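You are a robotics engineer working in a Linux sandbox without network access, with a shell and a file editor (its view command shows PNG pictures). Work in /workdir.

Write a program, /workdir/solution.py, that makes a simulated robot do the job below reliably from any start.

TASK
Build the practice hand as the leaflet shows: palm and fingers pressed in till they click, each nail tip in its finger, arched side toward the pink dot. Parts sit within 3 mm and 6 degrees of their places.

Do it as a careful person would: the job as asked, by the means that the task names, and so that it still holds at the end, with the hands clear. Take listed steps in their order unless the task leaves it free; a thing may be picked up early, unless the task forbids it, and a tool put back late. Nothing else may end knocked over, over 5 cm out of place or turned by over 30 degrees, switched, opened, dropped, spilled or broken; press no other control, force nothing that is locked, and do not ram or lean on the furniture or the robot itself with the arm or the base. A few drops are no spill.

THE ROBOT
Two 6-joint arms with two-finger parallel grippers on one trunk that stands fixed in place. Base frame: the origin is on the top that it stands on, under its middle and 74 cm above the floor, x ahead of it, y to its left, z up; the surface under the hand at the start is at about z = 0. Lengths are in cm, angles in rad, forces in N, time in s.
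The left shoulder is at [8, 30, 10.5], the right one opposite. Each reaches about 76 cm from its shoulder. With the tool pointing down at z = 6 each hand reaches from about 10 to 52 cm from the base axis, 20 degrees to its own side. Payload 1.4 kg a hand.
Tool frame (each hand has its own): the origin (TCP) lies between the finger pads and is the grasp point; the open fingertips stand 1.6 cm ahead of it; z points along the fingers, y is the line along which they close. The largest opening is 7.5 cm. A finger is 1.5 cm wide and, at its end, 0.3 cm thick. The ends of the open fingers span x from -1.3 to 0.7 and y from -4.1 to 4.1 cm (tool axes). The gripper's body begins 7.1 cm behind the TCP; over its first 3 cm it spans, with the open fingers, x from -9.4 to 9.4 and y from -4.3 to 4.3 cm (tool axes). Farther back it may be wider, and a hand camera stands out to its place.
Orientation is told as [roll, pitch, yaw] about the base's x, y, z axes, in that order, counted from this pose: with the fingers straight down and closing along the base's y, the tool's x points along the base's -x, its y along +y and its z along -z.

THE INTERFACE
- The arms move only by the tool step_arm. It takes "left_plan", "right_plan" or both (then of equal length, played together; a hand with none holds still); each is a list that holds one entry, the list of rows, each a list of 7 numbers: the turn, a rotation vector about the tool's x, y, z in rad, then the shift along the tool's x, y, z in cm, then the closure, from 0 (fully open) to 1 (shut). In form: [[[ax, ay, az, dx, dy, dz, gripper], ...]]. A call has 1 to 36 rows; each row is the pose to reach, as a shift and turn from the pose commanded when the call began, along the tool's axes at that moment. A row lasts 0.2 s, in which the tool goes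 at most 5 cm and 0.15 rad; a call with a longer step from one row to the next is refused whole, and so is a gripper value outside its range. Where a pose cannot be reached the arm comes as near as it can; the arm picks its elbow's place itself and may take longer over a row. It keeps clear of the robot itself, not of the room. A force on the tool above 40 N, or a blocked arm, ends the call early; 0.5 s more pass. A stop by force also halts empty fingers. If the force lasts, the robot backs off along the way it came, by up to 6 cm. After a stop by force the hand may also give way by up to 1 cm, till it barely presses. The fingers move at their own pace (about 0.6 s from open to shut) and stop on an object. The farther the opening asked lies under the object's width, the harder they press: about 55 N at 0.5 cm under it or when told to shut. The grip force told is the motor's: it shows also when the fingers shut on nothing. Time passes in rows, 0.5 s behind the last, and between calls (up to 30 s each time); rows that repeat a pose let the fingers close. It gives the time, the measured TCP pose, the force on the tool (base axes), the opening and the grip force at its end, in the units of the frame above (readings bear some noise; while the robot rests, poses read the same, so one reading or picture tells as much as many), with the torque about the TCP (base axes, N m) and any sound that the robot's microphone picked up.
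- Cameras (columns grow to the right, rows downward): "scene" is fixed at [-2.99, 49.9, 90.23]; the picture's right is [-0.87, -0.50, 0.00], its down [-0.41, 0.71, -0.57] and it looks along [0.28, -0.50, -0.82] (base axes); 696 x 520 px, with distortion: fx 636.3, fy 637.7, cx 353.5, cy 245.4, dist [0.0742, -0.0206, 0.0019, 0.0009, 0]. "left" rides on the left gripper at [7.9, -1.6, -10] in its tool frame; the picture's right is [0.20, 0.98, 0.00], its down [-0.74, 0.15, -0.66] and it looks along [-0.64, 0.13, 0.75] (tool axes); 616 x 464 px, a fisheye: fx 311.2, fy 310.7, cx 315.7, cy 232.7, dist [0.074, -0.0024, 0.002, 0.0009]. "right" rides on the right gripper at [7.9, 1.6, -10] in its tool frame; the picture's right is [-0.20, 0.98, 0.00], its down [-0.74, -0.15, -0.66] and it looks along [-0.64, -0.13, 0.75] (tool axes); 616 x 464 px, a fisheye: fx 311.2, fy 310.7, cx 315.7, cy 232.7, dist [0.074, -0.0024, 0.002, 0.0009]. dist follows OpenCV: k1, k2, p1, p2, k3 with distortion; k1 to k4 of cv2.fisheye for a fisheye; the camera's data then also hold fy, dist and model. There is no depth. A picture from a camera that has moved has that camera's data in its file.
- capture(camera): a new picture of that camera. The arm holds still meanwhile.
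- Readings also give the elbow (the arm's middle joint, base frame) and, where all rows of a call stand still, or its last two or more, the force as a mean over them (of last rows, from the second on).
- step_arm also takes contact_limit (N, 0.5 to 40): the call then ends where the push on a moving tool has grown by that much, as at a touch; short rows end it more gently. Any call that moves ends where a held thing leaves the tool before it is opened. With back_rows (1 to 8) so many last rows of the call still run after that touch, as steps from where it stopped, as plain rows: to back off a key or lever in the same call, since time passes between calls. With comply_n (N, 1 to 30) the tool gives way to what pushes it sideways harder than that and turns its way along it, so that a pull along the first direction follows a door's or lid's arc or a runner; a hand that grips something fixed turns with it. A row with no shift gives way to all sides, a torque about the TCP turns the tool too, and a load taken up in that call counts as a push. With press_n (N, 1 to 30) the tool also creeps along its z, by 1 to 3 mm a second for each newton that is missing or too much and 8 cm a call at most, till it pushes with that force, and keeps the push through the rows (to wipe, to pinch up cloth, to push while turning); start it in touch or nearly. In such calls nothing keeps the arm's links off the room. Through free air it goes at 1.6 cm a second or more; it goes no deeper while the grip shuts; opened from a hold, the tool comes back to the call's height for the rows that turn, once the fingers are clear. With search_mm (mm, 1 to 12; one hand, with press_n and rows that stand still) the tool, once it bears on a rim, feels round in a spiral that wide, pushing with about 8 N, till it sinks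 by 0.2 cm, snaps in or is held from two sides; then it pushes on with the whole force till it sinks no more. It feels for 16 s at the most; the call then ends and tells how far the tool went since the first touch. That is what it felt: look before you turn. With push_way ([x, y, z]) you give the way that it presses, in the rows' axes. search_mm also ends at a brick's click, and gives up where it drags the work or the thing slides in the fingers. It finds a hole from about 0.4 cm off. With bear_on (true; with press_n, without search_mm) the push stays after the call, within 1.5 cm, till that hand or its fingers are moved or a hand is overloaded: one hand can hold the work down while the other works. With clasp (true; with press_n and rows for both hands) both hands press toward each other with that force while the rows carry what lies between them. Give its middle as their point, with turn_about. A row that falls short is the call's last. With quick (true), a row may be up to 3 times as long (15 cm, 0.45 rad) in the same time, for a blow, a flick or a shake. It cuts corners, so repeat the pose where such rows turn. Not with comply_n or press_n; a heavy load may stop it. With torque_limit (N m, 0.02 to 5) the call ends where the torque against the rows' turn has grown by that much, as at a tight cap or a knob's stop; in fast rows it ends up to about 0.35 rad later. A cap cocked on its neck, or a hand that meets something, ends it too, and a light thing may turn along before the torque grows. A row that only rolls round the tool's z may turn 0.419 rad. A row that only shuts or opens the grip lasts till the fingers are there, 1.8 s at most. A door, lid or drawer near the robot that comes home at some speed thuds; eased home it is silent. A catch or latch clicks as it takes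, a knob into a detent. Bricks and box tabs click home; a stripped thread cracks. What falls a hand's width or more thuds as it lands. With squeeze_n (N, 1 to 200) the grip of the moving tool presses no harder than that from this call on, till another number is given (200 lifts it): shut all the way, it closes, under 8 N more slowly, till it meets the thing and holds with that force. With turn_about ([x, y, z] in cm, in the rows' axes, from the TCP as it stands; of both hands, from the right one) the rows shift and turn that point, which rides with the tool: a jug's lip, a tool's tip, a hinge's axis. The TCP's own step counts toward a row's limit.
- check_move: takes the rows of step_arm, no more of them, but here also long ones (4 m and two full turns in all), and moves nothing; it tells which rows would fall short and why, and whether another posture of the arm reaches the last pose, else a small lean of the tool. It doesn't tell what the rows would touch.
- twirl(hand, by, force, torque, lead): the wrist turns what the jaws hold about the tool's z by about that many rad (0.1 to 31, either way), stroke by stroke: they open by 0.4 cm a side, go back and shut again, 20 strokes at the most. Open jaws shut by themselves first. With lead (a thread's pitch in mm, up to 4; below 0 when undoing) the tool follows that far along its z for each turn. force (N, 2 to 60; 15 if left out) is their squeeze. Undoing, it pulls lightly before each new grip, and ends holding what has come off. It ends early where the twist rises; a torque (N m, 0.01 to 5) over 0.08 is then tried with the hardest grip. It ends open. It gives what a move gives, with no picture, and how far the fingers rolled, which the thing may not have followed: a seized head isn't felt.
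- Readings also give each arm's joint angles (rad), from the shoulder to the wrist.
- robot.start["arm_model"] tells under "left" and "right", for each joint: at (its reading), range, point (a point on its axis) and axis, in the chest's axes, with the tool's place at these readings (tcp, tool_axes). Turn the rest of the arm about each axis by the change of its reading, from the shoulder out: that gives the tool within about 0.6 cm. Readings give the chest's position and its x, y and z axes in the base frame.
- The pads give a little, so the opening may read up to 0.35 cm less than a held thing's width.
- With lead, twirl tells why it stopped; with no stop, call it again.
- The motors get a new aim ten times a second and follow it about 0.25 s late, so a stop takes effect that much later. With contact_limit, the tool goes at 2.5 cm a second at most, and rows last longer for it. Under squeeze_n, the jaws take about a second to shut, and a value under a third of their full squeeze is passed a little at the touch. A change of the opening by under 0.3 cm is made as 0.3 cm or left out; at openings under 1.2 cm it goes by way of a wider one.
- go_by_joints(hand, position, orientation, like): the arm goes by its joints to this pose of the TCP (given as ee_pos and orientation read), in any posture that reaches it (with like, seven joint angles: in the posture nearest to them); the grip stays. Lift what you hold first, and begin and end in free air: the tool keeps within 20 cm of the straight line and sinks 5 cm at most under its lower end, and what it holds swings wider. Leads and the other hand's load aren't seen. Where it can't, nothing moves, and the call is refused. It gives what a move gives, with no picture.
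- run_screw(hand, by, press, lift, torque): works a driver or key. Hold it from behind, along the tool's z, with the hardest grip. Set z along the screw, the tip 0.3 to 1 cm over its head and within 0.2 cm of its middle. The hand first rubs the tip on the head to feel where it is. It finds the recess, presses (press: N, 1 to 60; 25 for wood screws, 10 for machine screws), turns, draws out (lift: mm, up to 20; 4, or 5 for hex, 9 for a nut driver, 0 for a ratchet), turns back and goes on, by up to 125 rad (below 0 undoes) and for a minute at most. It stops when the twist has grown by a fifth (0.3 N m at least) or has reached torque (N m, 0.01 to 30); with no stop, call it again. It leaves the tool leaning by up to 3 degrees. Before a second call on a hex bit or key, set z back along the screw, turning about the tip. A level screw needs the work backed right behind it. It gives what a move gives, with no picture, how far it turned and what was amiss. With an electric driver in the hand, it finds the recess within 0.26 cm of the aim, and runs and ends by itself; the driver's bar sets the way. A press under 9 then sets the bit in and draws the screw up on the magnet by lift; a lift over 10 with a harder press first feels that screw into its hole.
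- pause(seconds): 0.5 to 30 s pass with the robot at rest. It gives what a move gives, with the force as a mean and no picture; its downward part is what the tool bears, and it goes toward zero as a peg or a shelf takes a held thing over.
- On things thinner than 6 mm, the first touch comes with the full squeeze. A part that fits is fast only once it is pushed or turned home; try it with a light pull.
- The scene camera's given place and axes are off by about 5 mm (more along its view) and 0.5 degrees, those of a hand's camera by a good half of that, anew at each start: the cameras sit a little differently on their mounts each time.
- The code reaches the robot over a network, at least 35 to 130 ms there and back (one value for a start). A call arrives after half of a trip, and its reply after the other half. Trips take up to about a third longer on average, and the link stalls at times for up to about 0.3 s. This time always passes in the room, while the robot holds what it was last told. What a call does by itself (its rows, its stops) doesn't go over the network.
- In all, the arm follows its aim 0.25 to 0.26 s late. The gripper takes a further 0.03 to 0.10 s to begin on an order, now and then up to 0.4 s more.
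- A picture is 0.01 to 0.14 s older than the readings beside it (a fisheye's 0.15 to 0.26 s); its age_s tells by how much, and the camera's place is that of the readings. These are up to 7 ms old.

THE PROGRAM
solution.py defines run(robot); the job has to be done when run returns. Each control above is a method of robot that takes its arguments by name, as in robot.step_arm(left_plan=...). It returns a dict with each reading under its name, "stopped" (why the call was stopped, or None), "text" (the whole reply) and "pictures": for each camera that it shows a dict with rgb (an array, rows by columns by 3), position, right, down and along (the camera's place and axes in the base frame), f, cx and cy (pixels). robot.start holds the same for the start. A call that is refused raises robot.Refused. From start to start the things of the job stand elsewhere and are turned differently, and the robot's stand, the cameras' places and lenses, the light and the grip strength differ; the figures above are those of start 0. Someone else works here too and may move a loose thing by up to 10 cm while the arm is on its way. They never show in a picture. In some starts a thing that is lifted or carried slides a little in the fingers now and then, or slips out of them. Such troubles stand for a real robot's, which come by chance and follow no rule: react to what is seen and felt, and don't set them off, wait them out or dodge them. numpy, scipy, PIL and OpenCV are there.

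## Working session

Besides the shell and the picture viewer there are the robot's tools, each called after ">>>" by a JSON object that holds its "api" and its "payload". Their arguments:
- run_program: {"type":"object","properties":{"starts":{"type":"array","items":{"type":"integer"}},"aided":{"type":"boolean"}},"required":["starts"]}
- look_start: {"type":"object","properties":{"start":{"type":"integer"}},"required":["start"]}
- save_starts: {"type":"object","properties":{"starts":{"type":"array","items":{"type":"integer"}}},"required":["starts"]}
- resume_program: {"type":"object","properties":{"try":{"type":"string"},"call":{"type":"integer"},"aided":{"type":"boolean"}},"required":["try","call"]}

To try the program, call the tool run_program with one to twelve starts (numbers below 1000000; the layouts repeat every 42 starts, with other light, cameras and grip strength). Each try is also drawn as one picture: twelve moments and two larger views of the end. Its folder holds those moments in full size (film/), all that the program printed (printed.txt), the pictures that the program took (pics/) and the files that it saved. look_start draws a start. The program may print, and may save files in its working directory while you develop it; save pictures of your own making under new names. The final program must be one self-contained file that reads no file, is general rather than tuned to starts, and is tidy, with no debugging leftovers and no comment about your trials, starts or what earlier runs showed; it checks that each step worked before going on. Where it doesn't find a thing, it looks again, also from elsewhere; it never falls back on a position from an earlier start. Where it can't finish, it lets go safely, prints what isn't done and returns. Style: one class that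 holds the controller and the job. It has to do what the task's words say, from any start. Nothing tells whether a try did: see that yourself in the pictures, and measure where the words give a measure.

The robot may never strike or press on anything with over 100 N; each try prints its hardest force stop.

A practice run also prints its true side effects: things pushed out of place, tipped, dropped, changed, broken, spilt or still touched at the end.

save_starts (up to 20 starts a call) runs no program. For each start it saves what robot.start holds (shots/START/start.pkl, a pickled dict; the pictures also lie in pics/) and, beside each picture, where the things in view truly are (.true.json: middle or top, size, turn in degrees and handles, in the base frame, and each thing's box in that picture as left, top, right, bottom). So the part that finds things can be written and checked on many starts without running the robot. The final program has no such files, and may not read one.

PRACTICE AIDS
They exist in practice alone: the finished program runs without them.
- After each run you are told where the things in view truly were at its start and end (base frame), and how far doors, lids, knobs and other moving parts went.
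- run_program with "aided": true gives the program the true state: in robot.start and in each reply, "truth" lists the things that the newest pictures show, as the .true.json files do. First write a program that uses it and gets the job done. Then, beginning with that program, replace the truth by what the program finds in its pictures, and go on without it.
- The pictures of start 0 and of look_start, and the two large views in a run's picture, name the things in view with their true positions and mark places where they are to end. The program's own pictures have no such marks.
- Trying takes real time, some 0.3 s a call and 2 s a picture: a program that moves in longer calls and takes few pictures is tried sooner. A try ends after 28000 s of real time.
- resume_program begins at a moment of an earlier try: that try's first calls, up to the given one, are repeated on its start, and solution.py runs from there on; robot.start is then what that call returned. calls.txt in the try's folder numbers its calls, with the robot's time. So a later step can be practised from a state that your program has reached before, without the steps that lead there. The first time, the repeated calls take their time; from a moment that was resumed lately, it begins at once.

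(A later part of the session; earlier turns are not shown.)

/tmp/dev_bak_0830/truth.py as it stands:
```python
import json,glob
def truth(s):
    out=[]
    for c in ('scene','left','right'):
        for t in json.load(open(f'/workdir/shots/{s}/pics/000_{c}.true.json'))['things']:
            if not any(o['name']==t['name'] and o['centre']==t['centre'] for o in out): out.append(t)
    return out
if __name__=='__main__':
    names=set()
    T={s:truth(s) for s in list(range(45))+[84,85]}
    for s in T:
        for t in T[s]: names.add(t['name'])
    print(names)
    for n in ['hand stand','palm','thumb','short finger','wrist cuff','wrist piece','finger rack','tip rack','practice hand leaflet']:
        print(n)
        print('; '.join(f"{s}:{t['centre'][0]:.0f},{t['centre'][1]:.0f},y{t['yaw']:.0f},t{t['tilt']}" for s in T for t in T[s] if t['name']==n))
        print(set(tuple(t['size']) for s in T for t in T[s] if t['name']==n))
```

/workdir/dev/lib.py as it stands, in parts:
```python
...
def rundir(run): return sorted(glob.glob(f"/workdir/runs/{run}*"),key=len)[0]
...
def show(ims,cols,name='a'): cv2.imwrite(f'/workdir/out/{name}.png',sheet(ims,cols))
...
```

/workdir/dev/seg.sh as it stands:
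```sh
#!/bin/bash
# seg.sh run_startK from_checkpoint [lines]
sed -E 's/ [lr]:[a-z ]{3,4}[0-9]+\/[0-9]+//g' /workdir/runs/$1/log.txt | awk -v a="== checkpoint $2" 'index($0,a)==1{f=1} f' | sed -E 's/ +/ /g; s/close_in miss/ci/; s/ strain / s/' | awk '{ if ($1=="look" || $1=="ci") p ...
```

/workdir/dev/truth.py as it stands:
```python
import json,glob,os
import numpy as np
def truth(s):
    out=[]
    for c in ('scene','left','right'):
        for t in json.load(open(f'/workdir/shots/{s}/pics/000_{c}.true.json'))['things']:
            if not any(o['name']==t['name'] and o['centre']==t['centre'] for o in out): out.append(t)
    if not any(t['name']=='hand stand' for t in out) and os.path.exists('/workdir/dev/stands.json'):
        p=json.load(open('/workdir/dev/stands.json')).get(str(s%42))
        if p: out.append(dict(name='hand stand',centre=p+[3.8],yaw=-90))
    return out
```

View /workdir/out/a.png

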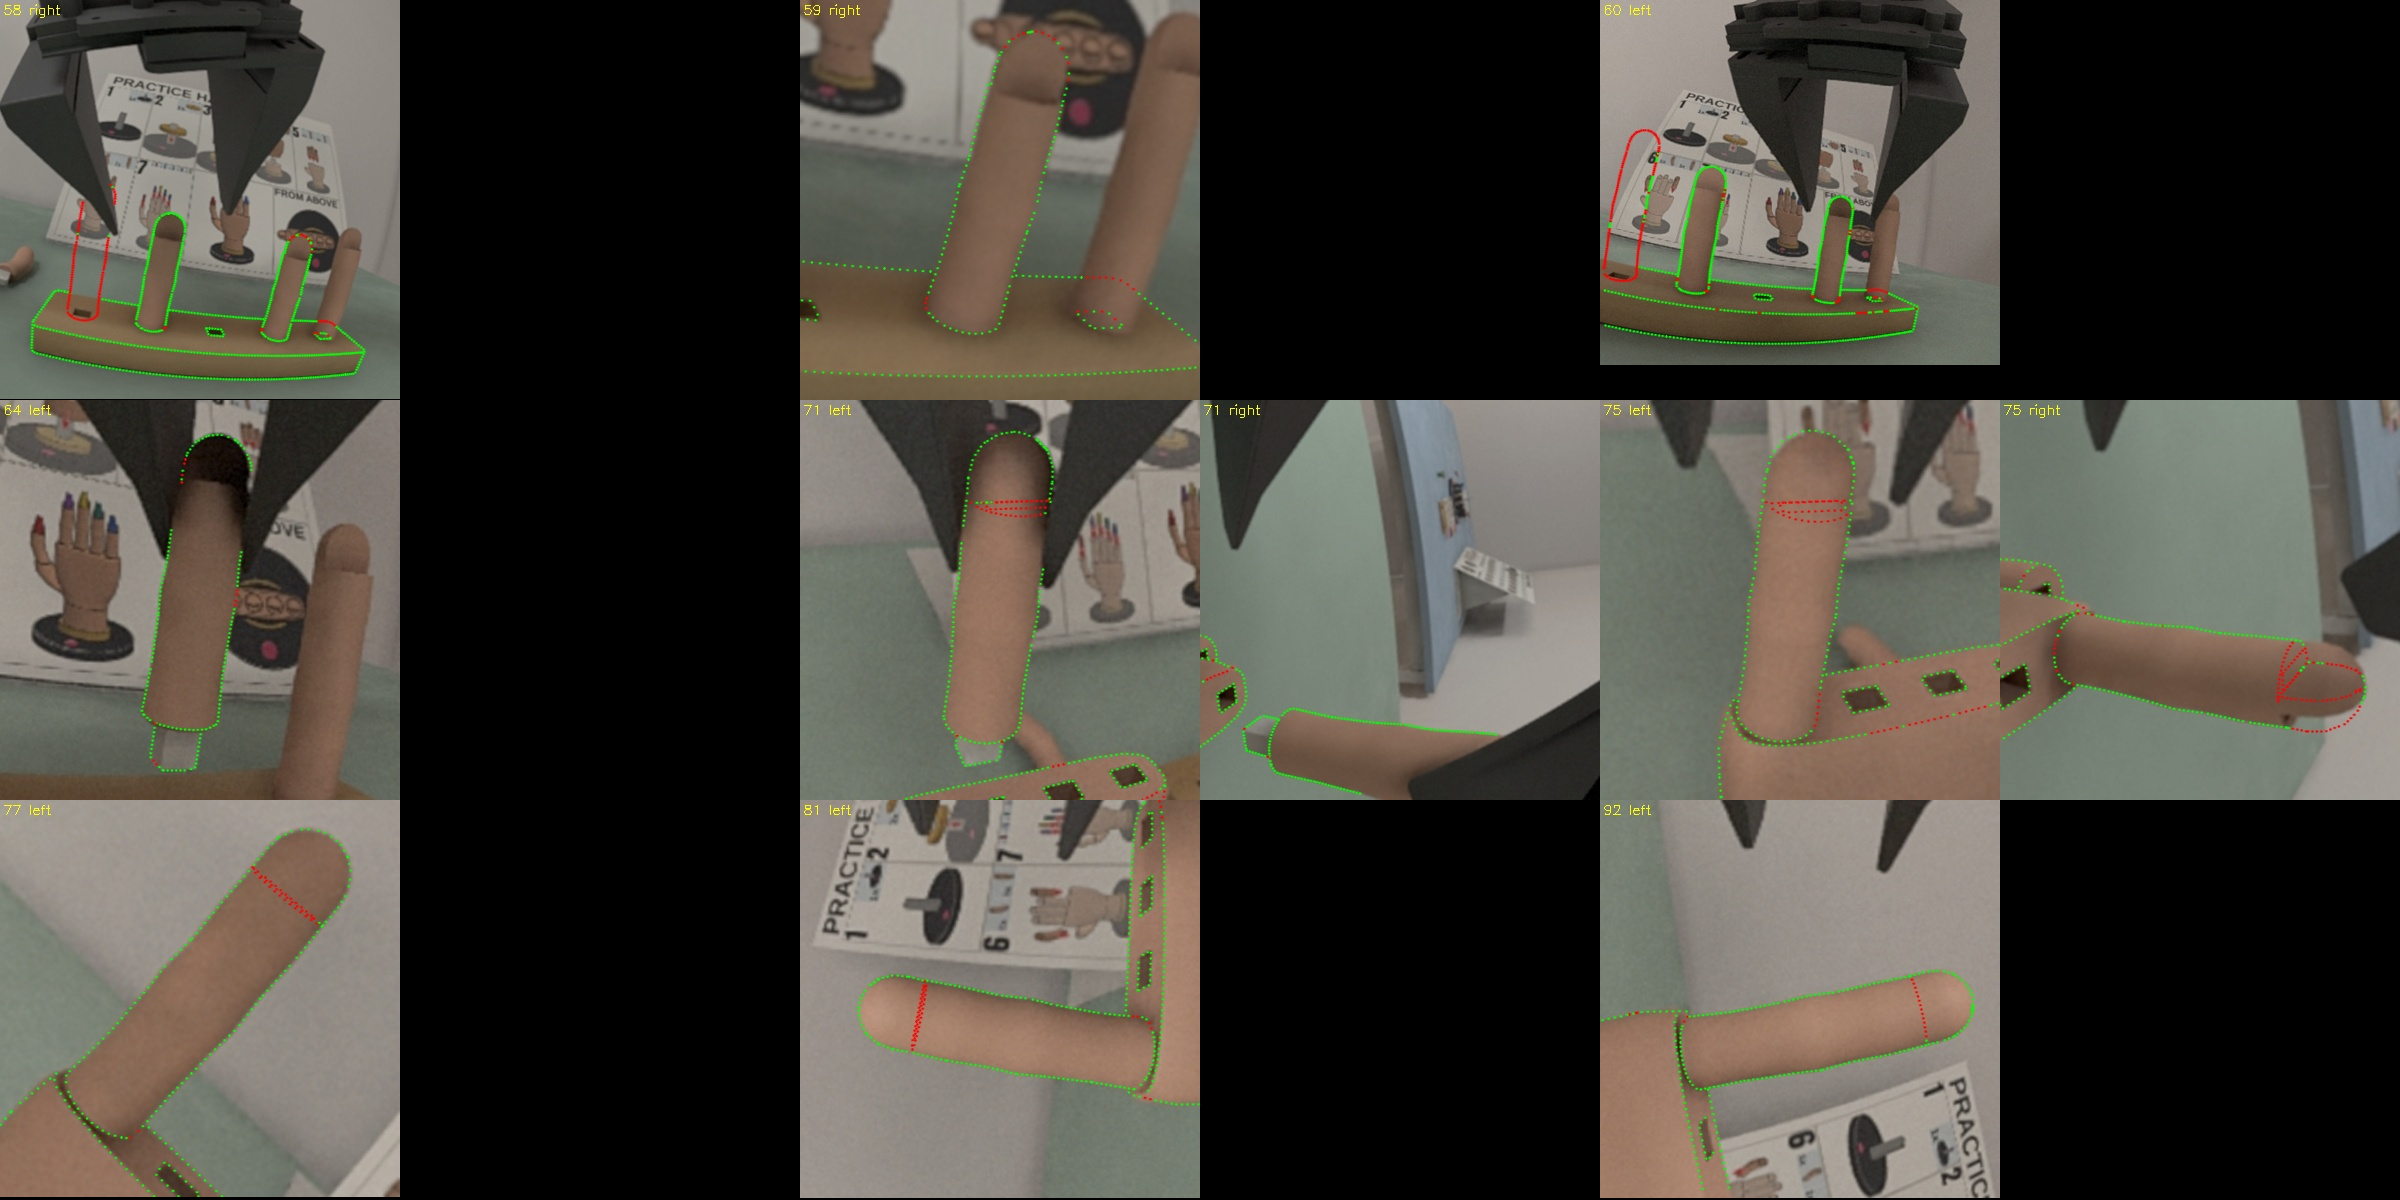

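```bash
cd /workdir/dev; grep -n "TRUE\| way " /workdir/runs/049_start239/log.txt | cut -c1-150 | head -40; grep -h " way " /workdir/runs/04[579]_*/log.txt | awk '{printf "%s/%s ", $2,$3}'; cat dev.py
```

```text
39:   TRUE cuff 0,0,0/1/0 stand [36.0, 5.0] -90.0
62:   TRUE wrist piece 0,0,0/1/0 stand [36.0, 5.0] -90.0
73:palm: no free way for the right arm
98:   TRUE palm 0,0,0/0/0 stand [36.0, 5.0] -90.0
99:   way 392 216
127:   TRUE index finger -0,0,1/2/0 stand [36.0, 5.0] -90.0
156:   TRUE middle finger 0,0,0/-1/0 stand [36.0, 5.0] -90.0
184:   TRUE ring finger 0,0,1/-1/0 stand [36.0, 5.0] -90.0
215:   TRUE thumb 1,0,0/1/0 stand [36.0, 5.0] -90.0
263:   TRUE short finger 0,0,0/-1/0 stand [36.0, 5.0] -90.0
264:   way 298 127
342:red nail: the red nail is the other way round
424:   TRUE red nail 0,0,1/1/0 stand [36.0, 5.0] -90.0
494:   TRUE purple nail -0,1,1/2/0 stand [36.0, 5.0] -90.0
499:   way 162 130
514:   way 135 104
518:   way 125 101
521:   way 100 94
525:   way 94 95
528:   way -140 63
532:   way 192 163
541:yellow nail: no way to take the yellow nail
664:   TRUE yellow nail 0,1,1/-1/0 stand [36.0, 5.0] -90.0
749:   TRUE teal nail 166,-80,-184/-46/90 stand [36.0, 5.0] -90.0
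754:   way 201 200
758:   way 201 200
761:   way 200 201
765:   way 201 200
768:   way 198 202
772:   way 198 201
806:   way 184 185
810:   way 186 185
813:   way 177 183
817:   way 183 179
820:   way 196 192
824:   way 195 192
858:   way 148 159
862:   way 160 148
865:   way 175 172
869:   way 174 172
356/217 161/82 275/182 381/237 247/134 392/232 201/103 384/232 255/125 360/223 242/100 370/234 272/210 378/220 285/189 380/229 276/210 382/216 280/140 349/227 276/140 335/227 277/119 365/240 246/112 344/252 277/206 370/233 289/200 387/239 279/181 374/229 286/170 no/free 378/241 298/207 381/220 278/185 357/242 253/125 410/251 274/204 388/244 243/108 368/237 290/189 -279/-205 -40/-103 -222/-286 21/-13 -1/-42 12/-16 -72/-80 -76/-108 271/152 -104/-150 194/136 219/185 233/194 370/233 281/184 no/free 347/231 278/108 374/249 277/195 19/32 178/214 125/205 351/223 280/152 nail:/the 346/235 279/126 no/free 392/216 298/127 nail:/the 162/130 135/104 125/101 100/94 94/95 -140/63 192/163 nail:/no 201/200 201/200 200/201 201/200 198/202 198/201 184/185 186/185 177/183 183/179 196/192 195/192 148/159 160/148 175/172 174/172 153/152 153/152 201/198 201/198 201/198 200/198 201/202 202/201 114/120 121/113 202/197 202/197 203/202 203/201 152/150 152/150 186/171 185/172 183/177 184/176 176/181 181/177 190/194 193/190 199/197 197/199 200/203 203/200 202/202 202/201 201/205 205/201 187/188 189/187 202/204 202/204 201/209 209/201 197/193 192/198 201/210 209/202 201/199 199/200 157/166 166/158 150/149 150/149 185/188 189/185 331/192 270/89 no/free 327/195 266/134 from lib import *
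from truth import truth
def truth_things(tr):
    "name -> world pose, in my frames"
    out={}; R=lambda t:rz(t['yaw']*d2r); med=[]
    for t in tr:
        n=t['name']; c=np.array(t['centre'],float); flat=pose(R(t),[c[0],c[1],0])
        if n=='hand stand': out['stand']=flat
        elif 'leaflet' in n: out['leaflet']=flat@shift(0,-9.65,0)
        elif 'rack' in n or n=='wrist piece': out[n]=flat
        elif n=='wrist cuff': out['cuff']=flat
        elif n=='palm': out[n]=pose(R(t)@rx(1.655),c)@shift(1.3,0,-4)
        elif n=='thumb': out[n]=pose(R(t)@rx(86*d2r)@rz(.18),c)@shift(.55,0,-2.2)
        elif n=='short finger': out[n]=pose(R(t)@rx(-np.pi/2),c)@shift(0,0,-2.2)
        elif 'nail' in n and 'tip rack' not in out: out['tip rack']=flat@shift(-3.4*(list(NAIL_TONES).index(n.split()[0])-2),0,0)
    return out
KID={id(k):n for n,k in KINDS.items()}
class Pick(pickle.Pickler):
    def persistent_id(s,o): return KID.get(id(o))
class Unpick(pickle.Unpickler):
    def persistent_load(s,n): return KINDS[n]
def snap(run,n,cls=None):
    d,P,args=Unpick(open(rundir(run)+f'/s{int(n):03d}.pkl','rb')).load(); cls=cls or Quiet; s=cls.__new__(cls); vars(s).update(d); s.snapping=False
    for t in s.things.values(): vars(t).setdefault('missed',0)
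    pics=[s.develop(p['name'],dict(p,rgb=cv2.imdecode(p['png'],1))) for p in P]; s.lenses={h:pics[0] for h in SIDE}; return s,pics,args
class Counter:
    def __init__(s,robot,n=0): s.r=robot; s.n=n; s.start=robot.start; s.Refused=robot.Refused; s.true={}
    def __getattr__(s,k):
        f=getattr(s.r,k)
        def g(**kw):
            s.n+=1; r=f(**kw)
            for n in {t['name'] for t in r.get('truth') or ()}: s.true[n]=[t for t in r['truth'] if t['name']==n]
            new={x:r[x] for x in r if x not in s.start and x not in('truth','pictures','text','taken') and 'mean' not in x and 'joints allow' not in x and 'so far' not in x}
            if new or r.get('stopped'): print('      !',s.n,k,r.get('stopped'),new)
            return r
        return g
class Dev(HandBuilder):
    n=0
    def save_pic(s,pic,tag,**kw):
        d={k:v for k,v in pic.items() if k not in('soft','items','balls')}; cam=s.cameras[pic['name']]
        d.update(tag=tag,eye=s.where(cam),mount=cam.T,gains=s.gains[pic['name']],arms={h:dict(q=a.q,aim=a.aim,opening=a.opening,T=s.where(a)) for h,a in s.arms.items()},things={t.name:s.where(t) for t in s.found()},time=s.reply['time'],**kw)
        pickle.dump(d,open(f'p{s.n:03d}.pkl','wb')); s.n+=1
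    shots=0
    def snapshot(s,pics,*args):
        if pics[0] is None or not s.snapping: return
        d={k:v for k,v in vars(s).items() if k not in('robot','fit','lenses','reply')}
        P=[dict({k:v for k,v in p.items() if k not in('soft','items','balls','rgb')},png=cv2.imencode('.png',p['rgb'])[1]) for p in pics]
        with open(f's{s.shots+1:03d}.pkl','wb') as f: Pick(f).dump((d,P,args))
    snapping=True
    def seen(s,pics,fit,body,attempt):
        q=s.quality(fit,body); s.shots+=1
        print(f'      look {s.shots} {body.name[:6]} q{q:.2f} try{attempt} strain {fit.strain:.0f}',' '.join(f'{i.pic["name"][0]}:{i.body.name[:4]}{i.score*100:.0f}/{i.count}' for i in fit.items if i.count>15))
        ims=[]
        for p in pics:
            c=project(p,app(inv(s.where(s.cameras[p['name']]))@s.where(body),body.kind.mesh.corners)); m=(c.max(0)+c.min(0))/2; r=max((c.max(0)-c.min(0)).max()*0.6,55)
            m=np.clip(m,r if r<230 else 230,[616-min(r,230),464-min(r,230)])
            ims.append(draw(p,fit.items,400,np.r_[m-r,m+r],f'{s.shots} {p["name"]}',rad=10))
        cv2.imwrite(f'l{s.shots:03d}.jpg',sheet(ims,2))
    def overlay(s,pic,text):
        s.shots+=1; items=[i for i in s.stage(pic) if not s.is_arm(i.body)]; cv2.imwrite(f'l{s.shots:03d}.jpg',draw(pic,items,616,[0,0,616,464],f'{s.shots} {text}',rad=8))
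    def searched(s,pic,things,finds):
        s.overlay(pic,'search'); out=[]
        for t in things:
            f=sorted([x[:2] for x in finds if x[2] is t])[::-1]
            if f: out.append(t.name[:5]+('+' if t.T is not None else '-')+','.join('%.1f/%.0f'%(a,b*100) for a,b in f[:2]))
        print(f'      search {s.shots}',' '.join(out))
    def leaflet_seen(s,pic,best):
        t=s.things['leaflet']; t.T=best[1]; s.overlay(pic,'leaflet'); t.T=None; print(f'      leaflet {s.shots} {best[0]:.2f}')
    def compare(s,tr):
        W=truth_things(tr); out=[]
        for n,t in s.things.items():
            if t.parent is not None: continue
            if t.T is None: out.append(n[:5]+':LOST')
            elif n in W:
                c=t.kind.mesh.corners.mean(0); out.append('%s:%.1f,%.0f'%(n[:5],norm(app(t.T,c)-app(W[n],c)),min(norm(rlog((inv(W[n])@t.T@M)[:3,:3])) for M in t.kind.turns)/d2r))
        print('errors',' '.join(out))
    def from_truth(s,tr):
        W=truth_things(tr)
        s.unseen=[]
        for n,k in KINDS.items():
            if n in W: s.lay(s.things[n],W[n],0.3,0.04)
        for n,(rack,T) in RACKED.items():
            if rack in W: s.put(s.things[n],s.things[rack],T,IN_SEAT)
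    def checkpoint(s,tag):
        d={k:v for k,v in vars(s).items() if k not in('robot','fit')}; d['calls']=s.robot.n; f=open(f'c_{tag.replace(" ","_")}.pkl','wb'); Pick(f).dump(d); f.close(); print(f'== checkpoint {tag}: call {s.robot.n} t={s.reply["time"]:.0f}',flush=True)
        if tag=='survey': s.compare(truth(start_no()%42))
        elif tag in SEATS and s.robot.true: print('   TRUE',tag,s.true_offset(tag),'stand',s.robot.true['hand stand'][0]['centre'][:2],s.robot.true['hand stand'][0]['yaw'])
    def true_offset(s,n,raw=False):
        T=truth_things(s.robot.true['hand stand'])['stand']; name={'cuff':'wrist cuff','index finger':'medium finger','ring finger':'medium finger','middle finger':'long finger'}.get(n,n+' tip'*('nail' in n))
        seat=lambda n: np.eye(4) if n=='stand' else seat(SEATS[n].base)@SEATS[n].T
        c=KINDS[n].mesh.corners; c=app(seat(n),(c.max(0)+c.min(0))/2)
        if name not in s.robot.true: return '?'
        t=min(s.robot.true[name],key=lambda t:norm(app(inv(T),t['centre'])-c)); yaw=t['yaw']-s.robot.true['hand stand'][0]['yaw']
        v=np.r_[10*(app(inv(T),t['centre'])-c),(yaw+90)%180-90 if n in('cuff','wrist piece') else (yaw+180)%360-180,min(t['tilt'],180-t['tilt']) if n in('cuff','wrist piece') else t['tilt']]
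        return v if raw else '%.0f,%.0f,%.0f/%.0f/%.0f'%tuple(v)
    def verdict(s):
        s.robot.capture(camera='scene'); print(' END',' '.join(n[:3]+':'+s.true_offset(n) for n in SEATS))
        V={n:s.true_offset(n,True) for n in SEATS}; print('ODD',' '.join(n[:3]+':'+s.true_offset(n) for n,v in V.items() if isinstance(v,str) or norm(v[:3])>1.9 or abs(v[3])>3 or v[4]>1))
    @classmethod
    def restore(c,robot,run,tag):
        s=c.__new__(c); d=Unpick(open(rundir(run)+f'/c_{tag.replace(" ","_")}.pkl','rb')).load(); s.robot=Counter(robot,d.pop('calls')); vars(s).update(d)
        for t in s.things.values(): t.kind=KINDS[t.name]
        return s
class Quiet(Dev):
    def seen(s,pics,fit,body,attempt): s.last=(s.quality(fit,body),attempt,fit)
    def searched(s,pic,things,finds): s.finds=finds
def start_no(): return int(os.getcwd().split('start')[-1])
def quiet(f,keep=14):
    "full log to log.txt, only the gist to stdout"
    import contextlib,traceback
    with open('log.txt','w',buffering=1) as o, contextlib.redirect_stdout(o):
        try: f()
        except Exception: traceback.print_exc(file=o)
    L=open('log.txt').read().splitlines()
    print('\n'.join([l[:110] for l in L if not l.startswith((' ','==','pick','held','errors','shove','R '))][-max(keep,1):]))
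```

```bash
cd /workdir/dev; W=260 ./seg.sh 049_start239 "purple nail" 42; cat p30_vision.py
```

```text
== checkpoint purple nail: call 961 t=1949
 TRUE purple nail -0,1,1/2/0 stand [36.0, 5.0] -90.0
pick yellow nail right 1.4 tool z [-0.707 0. -0.707] y [ 0. -1. 0.]
 look 193 tip ra q0.77 try8 s4; look 194 yellow q0.41 try26 s9;yellow nail: the yellow nail isn't where it was
 way 162 130
 look 195 tip ra q0.81 try8 s2; look 196 yellow q0.74 try13 s17;pick yellow nail right 1.5 tool z [-0.707 0. -0.707] y [ 0. -1. 0.]
 look 197 tip ra q0.66 try8a s63;yellow nail: no room for the jaws at the yellow nail
pick yellow nail left 4.8 tool z [ 0. 0.766 -0.643] y [-1. 0. 0.]
 look 198 tip ra q0.83 try0 s27; look 199 yellow q0.77 try1 s13; ci 2.2 [ 0.37 0.247 -0.864]; ci 0 [ 0.253 -0.35 0.279]; grasp width 0.71 1.0
 look 200 tip ra q0.83 try0 s11; ! 988 step_arm stopped in row 5 (left hand): the held thing left the tool; the commanded pose is now the measured one {'stopped in row 5 (left hand)': 'the held thing left the tool; the commanded pose is now the measured one'}
yellow nail: the yellow nail slipped out of the left hand
 way 135 104
 look 201 tip ra q0.79 try8a s30; look 202 yellow q0.09 try26 s1; search 203 tip r+2.1/69,2.1/65
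 way 125 101
 look 204 tip ra q0.78 try8 s14; look 205 yellow q0.09 try26 s2; way 100 94
 look 206 tip ra q0.76 try8a s14; look 207 yellow q0.05 try26 s4; search 208 tip r+1.9/64,1.9/64
 way 94 95
 look 209 tip ra q0.76 try8 s8; look 210 yellow q0.05 try26 s1; way -140 63
 look 211 tip ra q0.81 try8 s32; look 212 yellow q0.04 try26 s4; search 213 tip r+2.3/76,2.2/71
 way 192 163
 look 214 tip ra q0.81 try0 s7; look 215 yellow q0.11 try26 s5; search 216 yello+2.2/74,2.2/74
 search 217 yello+2.2/73,2.2/73
 look 218 yellow q0.73 try0 s0; arch [0.74 0.6 0.47 0.45] -> [ 0. -0.14 -0.26 -0.28]
 search 219 tip r+2.3/77,2.3/74
 look 220 tip ra q0.82 try0 s2;yellow nail: no way to take the yellow nail
 search 221 yello+2.2/75,2.2/75
 look 222 yellow q0.75 try0 s0; arch [0.75 0.61 0.51 0.41] -> [ 0. -0.14 -0.25 -0.34]
pick yellow nail right 5.5 tool z [ 0. 0.866 -0.5 ] y [-1. 0. 0.]
 look 223 yellow q0.75 try0 s5; arch [0.75 0.75 0.58 0.58] -> [ 0. -0.14 -0.42 -0.51]
 ci 2.2 [-0.573 0.385 -0.358]; ci 0 [ 1.022 0.157 -4.03 ]; ci 0 [-0.632 1.321 -3.456]; ci 0 [-0.795 1.177 -4.036]; ci 0 [ 0.774 -2.485 -3.756];yellow nail: the jaws don't get to the yellow nail
 search 224 yello+2.2/72,2.2/72
 look 225 yellow q0.72 try0 s0; arch [0.73 0.64 0.54 0.45] -> [ 0. -0.08 -0.19 -0.27]
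 search 226 tip r+2.3/74,2.3/74
 look 227 tip ra q0.79 try0 s6;pick yellow nail right 6.9 tool z [ 0. 0.866 -0.5 ] y [-1. 0. 0.]
 look 228 yellow q0.74 try0 s6; arch [0.75 0.75 0.55 0.55] -> [ 0. -0.08 -0.39 -0.48]
 ci 2.2 [-0.204 1.102 -0.805]; ci 0 [ 0.599 -1.5 -1.905]; ci 0 [ 0.125 -0.002 -1.754]; ci 0 [-0.115 -0.153 -1.349]; grasp width 0.0 1.0
yellow nail: the jaws didn't close on the yellow nail
 search 229 yello+2.2/69,2.2/69
 look 230 yellow q0.70 try0 s0; arch [0.69 0.61 0.47 0.55] -> [ 0. -0.08 -0.22 -0.14]
pick yellow nail left 11.5 tool z [-0.208 -0.978 0. ] y [ 0. 0. -1.]
 look 231 yellow q0.75 try0 s1; arch [0.77 0.77 0.57 0.57] -> [ 0. -0.08 -0.42 -0.34]
 ci 2.2 [1. 0.975 3.653]; ci 2.2 [-0.557 -0.241 0.934]; ci 0 [0.59 0.914 0.061]; grasp width 3.43 3.52

# ---------------------------------------------------------------- fitting shapes to pictures

OPPONENT = np.array([[0.3, 0.5, 0.2], [1.6, -1.6, 0], [0.5, 0.5, -1.0]], np.float32)


def chroma(rgb):
    r, g, b = np.moveaxis(np.log(np.maximum(rgb, 0) + 4), -1, 0)
    return np.stack([r - g, (r + g) / 2 - b], -1)


def likeness(rgb, tones):
    """How well colours go with tones, from 0 to 1; lenient, for light and shade."""
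    want = TONES[tones]
    return 1 / (1 + (norm(chroma(rgb) - want) / (0.13 + 0.35 * norm(want))) ** 4)


def sample(image, pixels):
    xy = np.asarray(pixels, np.float32)
    return cv2.remap(image, xy[..., 0], xy[..., 1], cv2.INTER_CUBIC, borderMode=cv2.BORDER_REPLICATE)


def subset(points, keep):
    return SimpleNamespace(**{key: value[keep] for key, value in vars(points).items()})


def outline(pic, mesh, T, gap):
    """Points, `gap` pixels apart, on the outline and the creases of a mesh at T in the camera's frame."""
    corners = app(T, mesh.corners)
    front = (((mesh.normals @ T[:3, :3].T) * corners[mesh.faces[:, 0]]).sum(1) < 0)[mesh.sides]
    rim = front[:, 0] != front[:, 1]
    edge = np.flatnonzero((rim | (mesh.sharp & front[:, 0])) & (mesh.tones != UNSEEN))
    ends = corners[mesh.edges[edge]]
    lengths = norm(np.diff(project(pic, ends), axis=1))[:, 0] * (ends[..., 2].min(1) > 1)
    marks = np.r_[0, np.cumsum(lengths)]
    gap = max(gap, marks[-1] / 450)
    at = np.arange(gap / 2, marks[-1], gap)
    k = np.searchsorted(marks, at) - 1
    share, edge, a, b = ((at - marks[k]) / lengths[k])[:, None], edge[k], ends[k, 0], ends[k, 1]
    point = a + (b - a) * share
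    pixel = project(pic, point)
    normal = unit(project(pic, point + 0.01 * unit(b - a)) - pixel)[:, ::-1] * [1, -1]
    face = corners[mesh.faces[np.where(front[edge, 0], *mesh.sides[edge].T)]].mean(1)
    normal *= -np.sign(((project(pic, point + 0.01 * unit(face - point)) - pixel) * normal).sum(1))[:, None]
    points = SimpleNamespace(point=point, local=app(inv(T), point), pixel=pixel, normal=normal, edge=edge,
                             share=share, tone=mesh.tones[edge], rim=rim[edge])
    return subset(points, in_picture(pic, pixel))


def depth(directions, mesh, T):
    """The distance along unit rays to a mesh; infinite where they miss it."""
    corners, result = app(T, mesh.corners), np.full(len(directions), np.inf)
    middle = (corners.max(0) + corners.min(0)) / 2
    beyond = middle @ middle - norm(corners - middle).max() ** 2
    near = np.flatnonzero(directions @ middle > np.sqrt(beyond)) if beyond > 0 else np.arange(len(directions))
    if len(near):
        normals, faces = mesh.normals @ T[:3, :3].T, corners[mesh.faces]
        offsets = (normals * faces[:, 0]).sum(1)
        normals, faces, offsets = normals[offsets < 0], faces[offsets < 0], offsets[offsets < 0]
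        walls, d = np.cross(faces, np.roll(faces, -1, 1)).astype(np.float32), directions[near].astype(np.float32)
        i, j = np.nonzero((d @ walls[:, 0].T <= 0) & (d @ walls[:, 1].T <= 0) & (d @ walls[:, 2].T <= 0))
        np.minimum.at(result, near[i], offsets[j] / np.minimum((d[i] * normals[j]).sum(1), -1e-9))
    return result


def behind_balls(points, balls):
    """Which points are hidden from the origin; both may come in stacks."""
    along = unit(points) @ np.swapaxes(balls[..., :3], -1, -2)
    clear = (norm(balls[..., :3]) ** 2 - balls[..., 3] ** 2)[..., None, :]
    return ((along > 0) & (along < norm(points)[..., None]) & (along ** 2 > clear)).any(-1)


def seen_outline(item, gap=3.0, apart=0.0):
    """The outline of an item, without what other things hide or nearly hide, and creases that run close by its rim."""
    pic = item.pic
    points = outline(pic, item.mesh, item.T, gap)
    if len(points.point):
        points = subset(points, depth(unit(points.point), item.mesh, item.T) > norm(points.point) - 0.1)
        points = subset(points, ~behind_balls(points.point, pic["balls"]))
    beside = rays(pic, np.vstack([points.pixel + side * points.normal for side in (-2.5, 2.5)]))
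    nearest = np.full(len(beside), np.inf)
    for other in pic["items"]:
        if other is not item:
            nearest = np.minimum(nearest, depth(beside, other.mesh, other.T))
    points = subset(points, nearest.reshape(2, -1).min(0) > norm(points.point) - 0.3)
    alike = abs(points.normal @ points.normal[points.rim].T) > 0.8
    return subset(points, points.rim | ~(alike & (cdist(points.pixel, points.pixel[points.rim]) < apart)).any(1))


def edge_worth(points, inner, outer, contrast, plain):
    """How much steps of colour look like the edges that are expected at these points."""
    tone, rim = points.tone[:, None], points.rim[:, None]
    inside, outside = likeness(inner, tone), likeness(outer, tone)
    fits = np.where(rim, inside * (1 - 0.6 * outside * (tone != GREY)), np.maximum(inside, outside))
    return contrast ** 2 / (contrast ** 2 + plain ** 2) * (0.1 + 0.9 * fits)


def grain(soft):
    """The usual step of colour that noise alone makes in a picture."""
    colours = cv2.blur(soft, (1, 3))[60:-60, 60:-60] @ OPPONENT.T
    return np.median(norm(colours[:, 2:] - (colours[:, 1:-1] + colours[:, :-2]) / 2))


def find_edges(pic, points, reach):
    """Adds to each point the four best steps of colour across its line: offsets in pixels, and worth."""
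    steps = np.arange(-reach - 2, reach + 2.01, 0.5)
    line = points.pixel[:, None] + steps[:, None] * points.normal[:, None]
    along = (points.normal[:, ::-1] * [-1, 1])[:, None]
    profile = sum(sample(pic["soft"], line + k * along) for k in (-1, 0, 1)) / 3
    colours, at = profile @ OPPONENT.T, (steps[3:] + steps[:-3])[1:-1] / 2
    rise = norm(colours[:, 3:] - colours[:, :-3])
    beyond_noise = np.sqrt(np.maximum(rise ** 2 - (2 * pic["grain"]) ** 2, 0))
    contrast = (beyond_noise / ((colours[:, 3:, 0] + colours[:, :-3, 0]) / 2 + 25))[:, 1:-1]
    contrast *= (rise[:, 1:-1] > rise[:, :-2]) & (rise[:, 1:-1] >= rise[:, 2:])
    i, k = np.arange(len(rise))[:, None], np.argsort(-contrast * np.exp(-0.5 * (at / reach) ** 2), axis=1)[:, :4]
    a, b, c = rise[i, k], rise[i, k + 1], rise[i, k + 2]
    points.offsets = at[k] + 0.25 * np.clip((a - c) / np.minimum(a - 2 * b + c, -1e-6), -2, 2)
    worth = edge_worth(points, profile[i, np.maximum(k - 2, 0)], profile[i, np.minimum(k + 7, len(steps) - 1)],
                       contrast[i, k], 0.05)
    points.worth = worth * np.sqrt(contrast[i, k] / (contrast[i, k].max(1, keepdims=True) + 1e-6))


def pixel_rates(pic, T, local):
    """Where points of a body appear, and how fast they move there with a small motion of the body."""
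    point = app(T, local)
    pixel = project(pic, point)
    rates = np.stack([project(pic, point + 1e-3 * axis) - pixel for axis in T[:3, :3].T], -1) * 1e3
    return pixel, np.concatenate([rates, np.cross(local[:, None], rates)], -1)


def misfit(item, sigma):
    """For each point: how far off its edge lies, how sure that is, and the rates for the item's motion."""
    points = item.points
    pixel, rates = pixel_rates(item.pic, item.T, points.local)
    offsets = points.offsets - ((pixel - points.pixel) * points.normal).sum(1)[:, None]
    odds = points.worth * np.exp(-0.5 * (offsets / sigma) ** 2)
    total = odds.sum(1)
    return ((odds ** 2 * offsets).sum(1) / ((odds ** 2).sum(1) + 1e-12), total / (total + 0.15),
            np.einsum("ni,nij->nj", points.normal, rates))


def best_shift(item, points, spread):
    """The shift in the picture, within a 2 x 2 covariance, that lays an outline best on edges."""
    reach = min(3 * np.sqrt(np.linalg.eigvalsh(spread)[1]), 60)
    step = max(1.5, reach / 16)
    shifts = np.stack(grid(*[np.arange(-(reach // step), reach // step + 1) * step] * 2), -1)
    far = ((shifts @ np.linalg.inv(spread)) * shifts).sum(1)
    shifts, far = shifts[far < 10], far[far < 10]
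    points = subset(points, slice(None, None, 1 + len(points.point) // 100))
    inner, outer = (sample(item.pic["soft"], (points.pixel + side * points.normal)[:, None] + shifts)
                    for side in (-0.5 - step, 0.5 + step))
    contrast = norm((inner - outer) @ OPPONENT.T) / ((inner + outer) @ OPPONENT[0] / 2 + 25)
    return shifts[np.argmax(edge_worth(points, inner, outer, contrast, 0.12).mean(0) - 0.008 * far)]


def fit_items(items, expected, spread):
    """Moves items onto the edges in their pictures.

    Their motions (six numbers each) are known beforehand as a mean and a covariance. Gives the
    fitted motions and the weight that the pictures lend them; each item gets a score from 0 to 1.
    """
    starts, motions, size = [item.T for item in items], np.zeros(len(expected)), len(expected)
    slots = [slice(k, k + 6) for k in range(0, size, 6)]

    def carry():
        for item, start, slot in zip(items, starts, slots):
            item.T = start @ nudge(motions[slot])

    unsure, reach = spread.copy(), 2.0
    for item, slot in zip(items, slots):
        points = seen_outline(item, 4.0)
        if len(points.point) < 12:
            continue
        rates = pixel_rates(item.pic, item.T, points.local)[1]
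        mean = rates.mean(0)
        blur = mean @ unsure[slot, slot] @ mean.T + 0.5 * np.eye(2)
        if np.trace(blur) > 2.5 ** 2:
            gain = unsure[:, slot] @ mean.T @ np.linalg.inv(blur + np.eye(2))
            motions += gain @ best_shift(item, points, blur)
            unsure -= gain @ mean @ unsure[slot]
            carry()
        reach = max(reach, 2.5 * np.sqrt(np.einsum("nij,jk,nik->", rates, unsure[slot, slot], rates) / len(rates)))
    for reach in [r for r in (12, 6) if r < 1.7 * reach] + [3, 2]:
        for item in items:
            item.points = seen_outline(item, 4.0 if reach > 2 else 2.5, reach + 2.5)
            if len(item.points.point):
                find_edges(item.pic, item.points, reach)
        for sigma in np.geomspace(reach / 2, max(reach / 6, 0.6), 4):
            weight, pull = np.zeros((size, size)), np.zeros(size)
            for item, slot in zip(items, slots):
                if len(item.points.point):
                    off, sure, rates = misfit(item, sigma)
                    rates = np.c_[rates, item.points.rim]
                    weighted = rates.T * sure * (reach > 2 or sure.mean() > 0.35) / (1.5 * sigma) ** 2
                    H, b = weighted @ rates, weighted @ off
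                    swell = H[:6, 6] / (H[6, 6] + 1 / 0.25 ** 2)
                    weight[slot, slot], pull[slot] = H[:6, :6] - np.outer(swell, H[6, :6]), b[:6] - swell * b[6]
            motions = expected + spread @ np.linalg.solve(np.eye(size) + weight @ spread,
                                                          pull + weight @ (motions - expected))
            carry()
    for item in items:
        item.count = len(item.points.point)
        item.score = misfit(item, 0.8)[1].mean() if item.count else 0.0
    return motions, weight
```

```bash
cd /workdir/dev; python - <<'E'
from lib import *
ims=[cv2.imread(rundir('049_start239')+f'/l{n:03d}.jpg')[:400,:400] for n in (193,194,195,196,197,198,199,200,201,204,206,209,211,214,220,227)]
ims=[cv2.copyMakeBorder(i,0,400-i.shape[0],0,400-i.shape[1],0) for i in ims]
show(ims,4)
E
```

```text
(no output)
```

View /workdir/out/a.png

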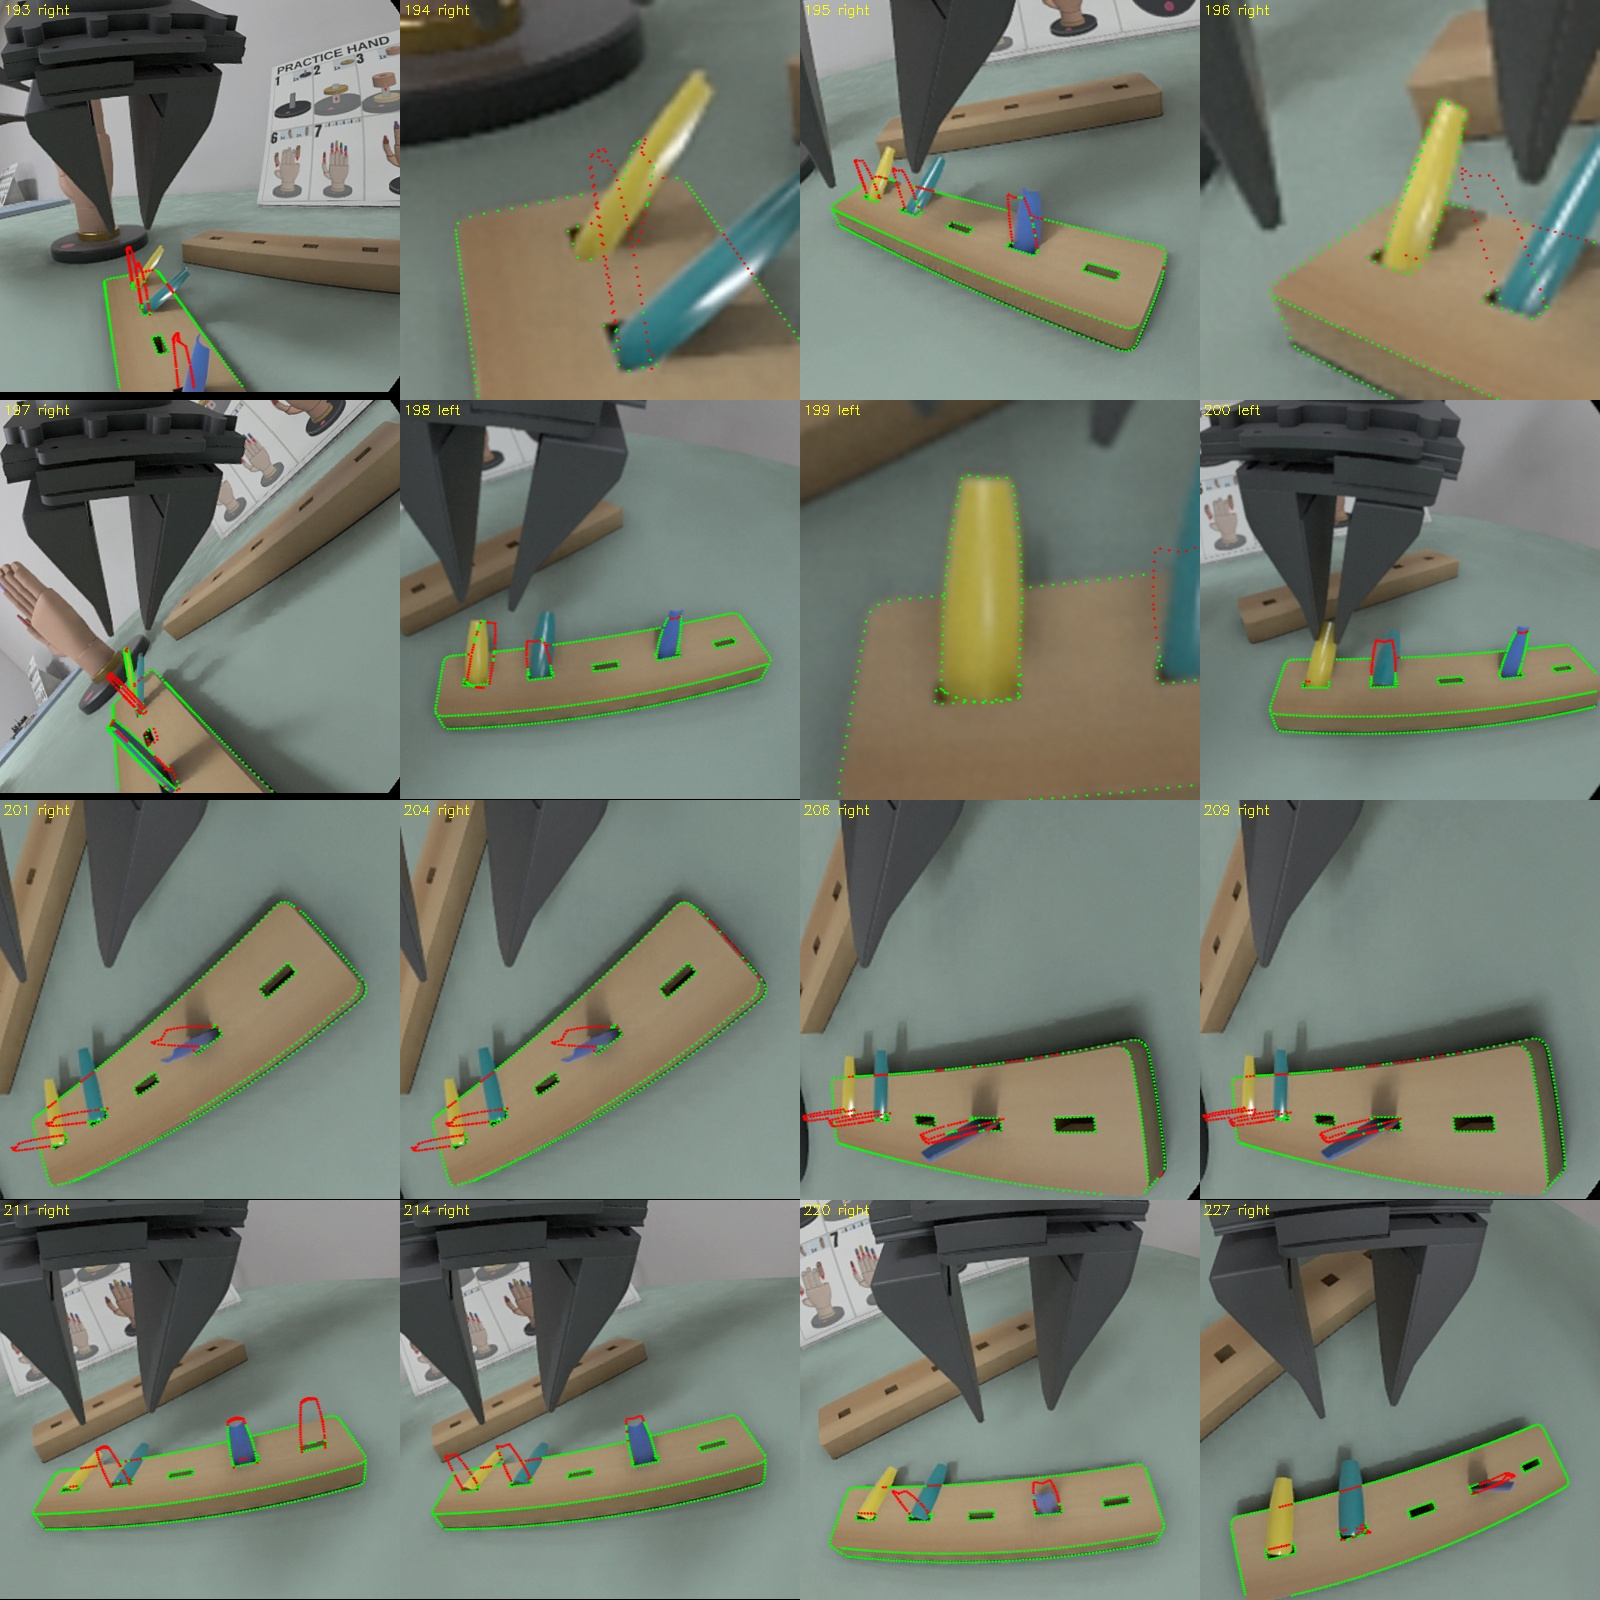

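```bash
cd /workdir/dev; W=230 ./seg.sh 049_start239 "short finger" 200 | grep -v "^ E \|^E \| peck \|wriggle" | head -70 | cut -c1-230
```

```text
== checkpoint short finger: call 511 t=1002
 TRUE short finger 0,0,0/-1/0 stand [36.0, 5.0] -90.0
 way 298 127
 look 111 tip ra q0.83 try0 s4; look 112 red na q0.73 try0 s0;pick red nail left 3.9 tool z [ 0. 0.342 -0.94 ] y [-1. 0. 0.]
 look 113 tip ra q0.83 try0 s6; ci 2.2 [ 0.037 -0.141 -0.685]; ci 0 [-0.339 -0.577 -0.168]; grasp width 0.95 1.0
 look 114 tip ra q0.82 try0 s5; look 115 tip ra q0.82 tryj0.00 s2; look 116 tip ra q0.55 tryj0.78 s52; jam [467. 264.]
 look 117 red na q0.77 try0 s0;held 0.7 False
RES red 1.00 tilt 0 dy -0.1 dr 1.0 False ( -0.7 -1.0 -0.1|-6.1 1.2 -0.8)
RES red 1.00 tilt 1 dy -0.1 dr 1.0 True ( 0.2 1.2 -7.5| 3.7 -0.2 -0.1)
RES red 1.00 tilt 1 dy 0.0 dr 0.9 False ( -0.4 -0.3 -0.1|-3.5 0.4 -0.8)
RES red 1.00 tilt 0 dy 0.0 dr 0.9 True ( 0.1 0.6 -7.4| 0.8 -0.1 -0.6)
RES red 1.00 tilt 0 dy 1.5 dr 1.4 False ( 0.0 0.1 -0.2|-1.5 -0.0 -0.6)
RES red 1.00 tilt 1 dy 1.5 dr 1.4 True ( 0.1 1.3 -7.2| 3.9 0.4 -0.5)
RES red 1.00 tilt 1 dy 0.4 dr 0.2 False ( 0.0 0.7 -0.5| 0.5 -0.2 -0.3)
RES red 1.00 tilt 0 dy 0.4 dr 0.2 False ( 0.1 0.2 -1.5|-0.6 -0.5 -0.7)
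 ! 634 step_arm stopped in row 3 (left hand): the held thing left the tool; the commanded pose is now the measured one {'heard': 'thud', 'stopped in row 3 (left hand)': 'the held thing left the tool; the commanded pose is now the 
red nail: the red nail slipped out of the left hand
 look 137 red na q0.14 try8 s7;red nail: the red nail doesn't show in its place
 search 138 red n+2.0/69,2.0/69
 search 139 red n+1.9/63,1.9/63
 look 140 red na q0.63 try0 s1; arch [0.71 0.63 0.49 0.5 ] -> [ 0. -0.08 -0.22 -0.21]
shove left 8.6 [-6.595 -2.673 0. ] ( 47.4 0.5 -0.6|-0.2 19.2 -0.0)
 look 141 red na q0.70 try0 s3; arch [0.73 0.73 0.43 0.43] -> [ 0. -0.08 -0.51 -0.5 ]
 ci 2.2 [-0.984 0.132 -0.693]; ci 0 [-0.185 0.555 -0.146]; search 142 red n+1.8/58,1.8/58
 look 143 red na q0.62 try8a s2; arch [0.74 0.74 0.56 0.53] -> [ 0. 0. -0.18 -0.21]
red nail: the red nail is the other way round
pick red nail right 25.1 tool z [-0.208 -0.978 0. ] y [ 0. 0. -1.]
 look 144 red na q0.64 try8 s7; arch [0.75 0.75 0.59 0.59] -> [ 0. -0. -0.37 -0.33]
 ci 2.2 [-1.745 0.808 2.618]; ci 2.2 [ 0.094 -0.24 -0.24 ]; ci 0 [ 1.083 -0.754 -1.595]; grasp width 3.43 3.52
 look 145 red na q0.74 try0 s6; arch [0.75 0.75 0.56 0.56] -> [ 0. -0. -0.56 -0.52]
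held inf 22.9
 look 146 red na q0.70 try0 s0; arch [0.7 0.7 0.5 0.5] -> [ 0. -0. -0.76 -0.72]
 look 147 red na q0.73 try0 s2; arch [0.73 0.65 0.52 0.47] -> [ 0. -0.09 -0.97 -0.98]
 ci 2.2 [ 0.401 -0.486 -0.745]; ci 0 [-0.168 0.377 0.97 ]; grasp width 1.09 1.2
 look 148 red na q0.71 try0 s1; arch [0.72 0.59 0.46 0.37] -> [ 0. -0.22 -1.23 -1.33]
held inf 18.0
 look 149 red na q0.68 try0 s0; arch [0.69 0.47 0.4 0.24] -> [ 0. -0.43 -1.52 -1.78]
 look 150 red na q0.72 try0 s5; arch [0.73 0.59 0.48 0.37] -> [ 0. -0.57 -1.77 -2.13]
 ci 2.2 [ 1.212 1.256 -0.665]; ci 0 [-0.949 -1.154 -0.514]; ci 0 [1.195 0.588 0.233]; ! 715 step_arm stopped in row 2 (right hand): the held thing left the tool; the commanded pose is now the measured one {'stopped in row 2 (right
 grasp width 0.0 1.0
red nail: the jaws didn't close on the red nail
held inf 18.2
 look 151 red na q0.59 try8 s6; arch [0.59 0.43 0.38 0.19] -> [ 0. -0.73 -1.98 -2.53]
 look 152 red na q0.67 try0 s1; arch [0.68 0.5 0.44 0.34] -> [ 0. -0.91 -2.21 -2.87]
 ci 2.2 [-0.775 -0.773 -0.714]; ci 0 [-0.086 0.885 -0.473]; grasp width 0.88 1.0
 look 153 red na q0.70 try0 s3; arch [0.69 0.58 0.54 0.49] -> [ 0. -1.01 -2.36 -3.06]
held inf 11.2
 look 154 red na q0.68 try0 s1; arch [0.69 0.66 0.54 0.55] -> [ 0. -1.05 -2.51 -3.21]
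 look 155 red na q0.71 try0 s3; arch [0.7 0.65 0.62 0.62] -> [ 0. -1.1 -2.59 -3.29]
 ci 2.2 [ 1.852 -0.624 -1.153]; ci 0 [-0.899 -0.042 -1.237]; grasp width 0.24 0.32
 look 156 red na q0.76 try0 s2; arch [0.75 0.75 0.62 0.64] -> [ 0. -1.11 -2.73 -3.4 ]
held inf 7.3
 look 157 red na q0.79 try0 s5; arch [0.79 0.79 0.69 0.69] -> [ 0. -1.11 -2.83 -3.5 ]
 ci 2.2 [-0.273 0.885 -0.641]; ci 0 [-0.218 0.467 0.128]; grasp width 0.95 1.0
 look 158 red na q0.72 try0 s2; arch [0.73 0.73 0.65 0.65] -> [ 0. -1.11 -2.91 -3.59]
held 1.3 False
 look 159 red na q0.74 try0 s17; arch [0.76 0.76 0.62 0.62] -> [ 0. -1.11 -3.05 -3.72]
 look 162 red na q0.69 try0 s11; down ( -0.2 -0.1 -0.2|-0.3 0.3 -0.2)
 look 163 red na q0.76 try0 s12; released ( 0.0 -0.2 -0.3|-0.5 -0.5 0.5) []
 arch [0.74 0.67 0.59 0.53] -> [ 0. -1.18 -3.2 -3.94]
 push left 0.6 [-0. 0.766 -0.643] [-1. 0. 0.]
 look 164 red na q0.73 try0 s7; arch [0.73 0.62 0.54 0.5 ] -> [ 0. -1.3 -3.39 -4.16]
 ci 2.2 [-0.494 0.886 -0.143]; ci 0 [ 0.502 -0.12 0.336]; tamp 0.3 [0.122 0.571 0.299]
 tamp -0.15 [ 0.769 -0.189 0.742]
 look 165 red na q0.70 try0 s6; released ( -0.3 0.4 -0.4|-0.7 0.1 1.8) []
 arch [0.67 0.58 0.62 0.52] -> [ 0. -1.38 -3.44 -4.31]
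== checkpoint red nail: call 819 t=1641
 TRUE red nail 0,0,1/1/0 stand [36.0, 5.0] -90.0
pick purple nail left 1.5 tool z [ 0.643 0. -0.766] y [0. 1. 0.]
 look 166 tip ra q0.83 try0 s4; ci 2.2 [-0.16 0.053 -0.74 ]; ci 0 [-0.706 -0.642 0.04 ]; grasp width 0.2 0.32
```

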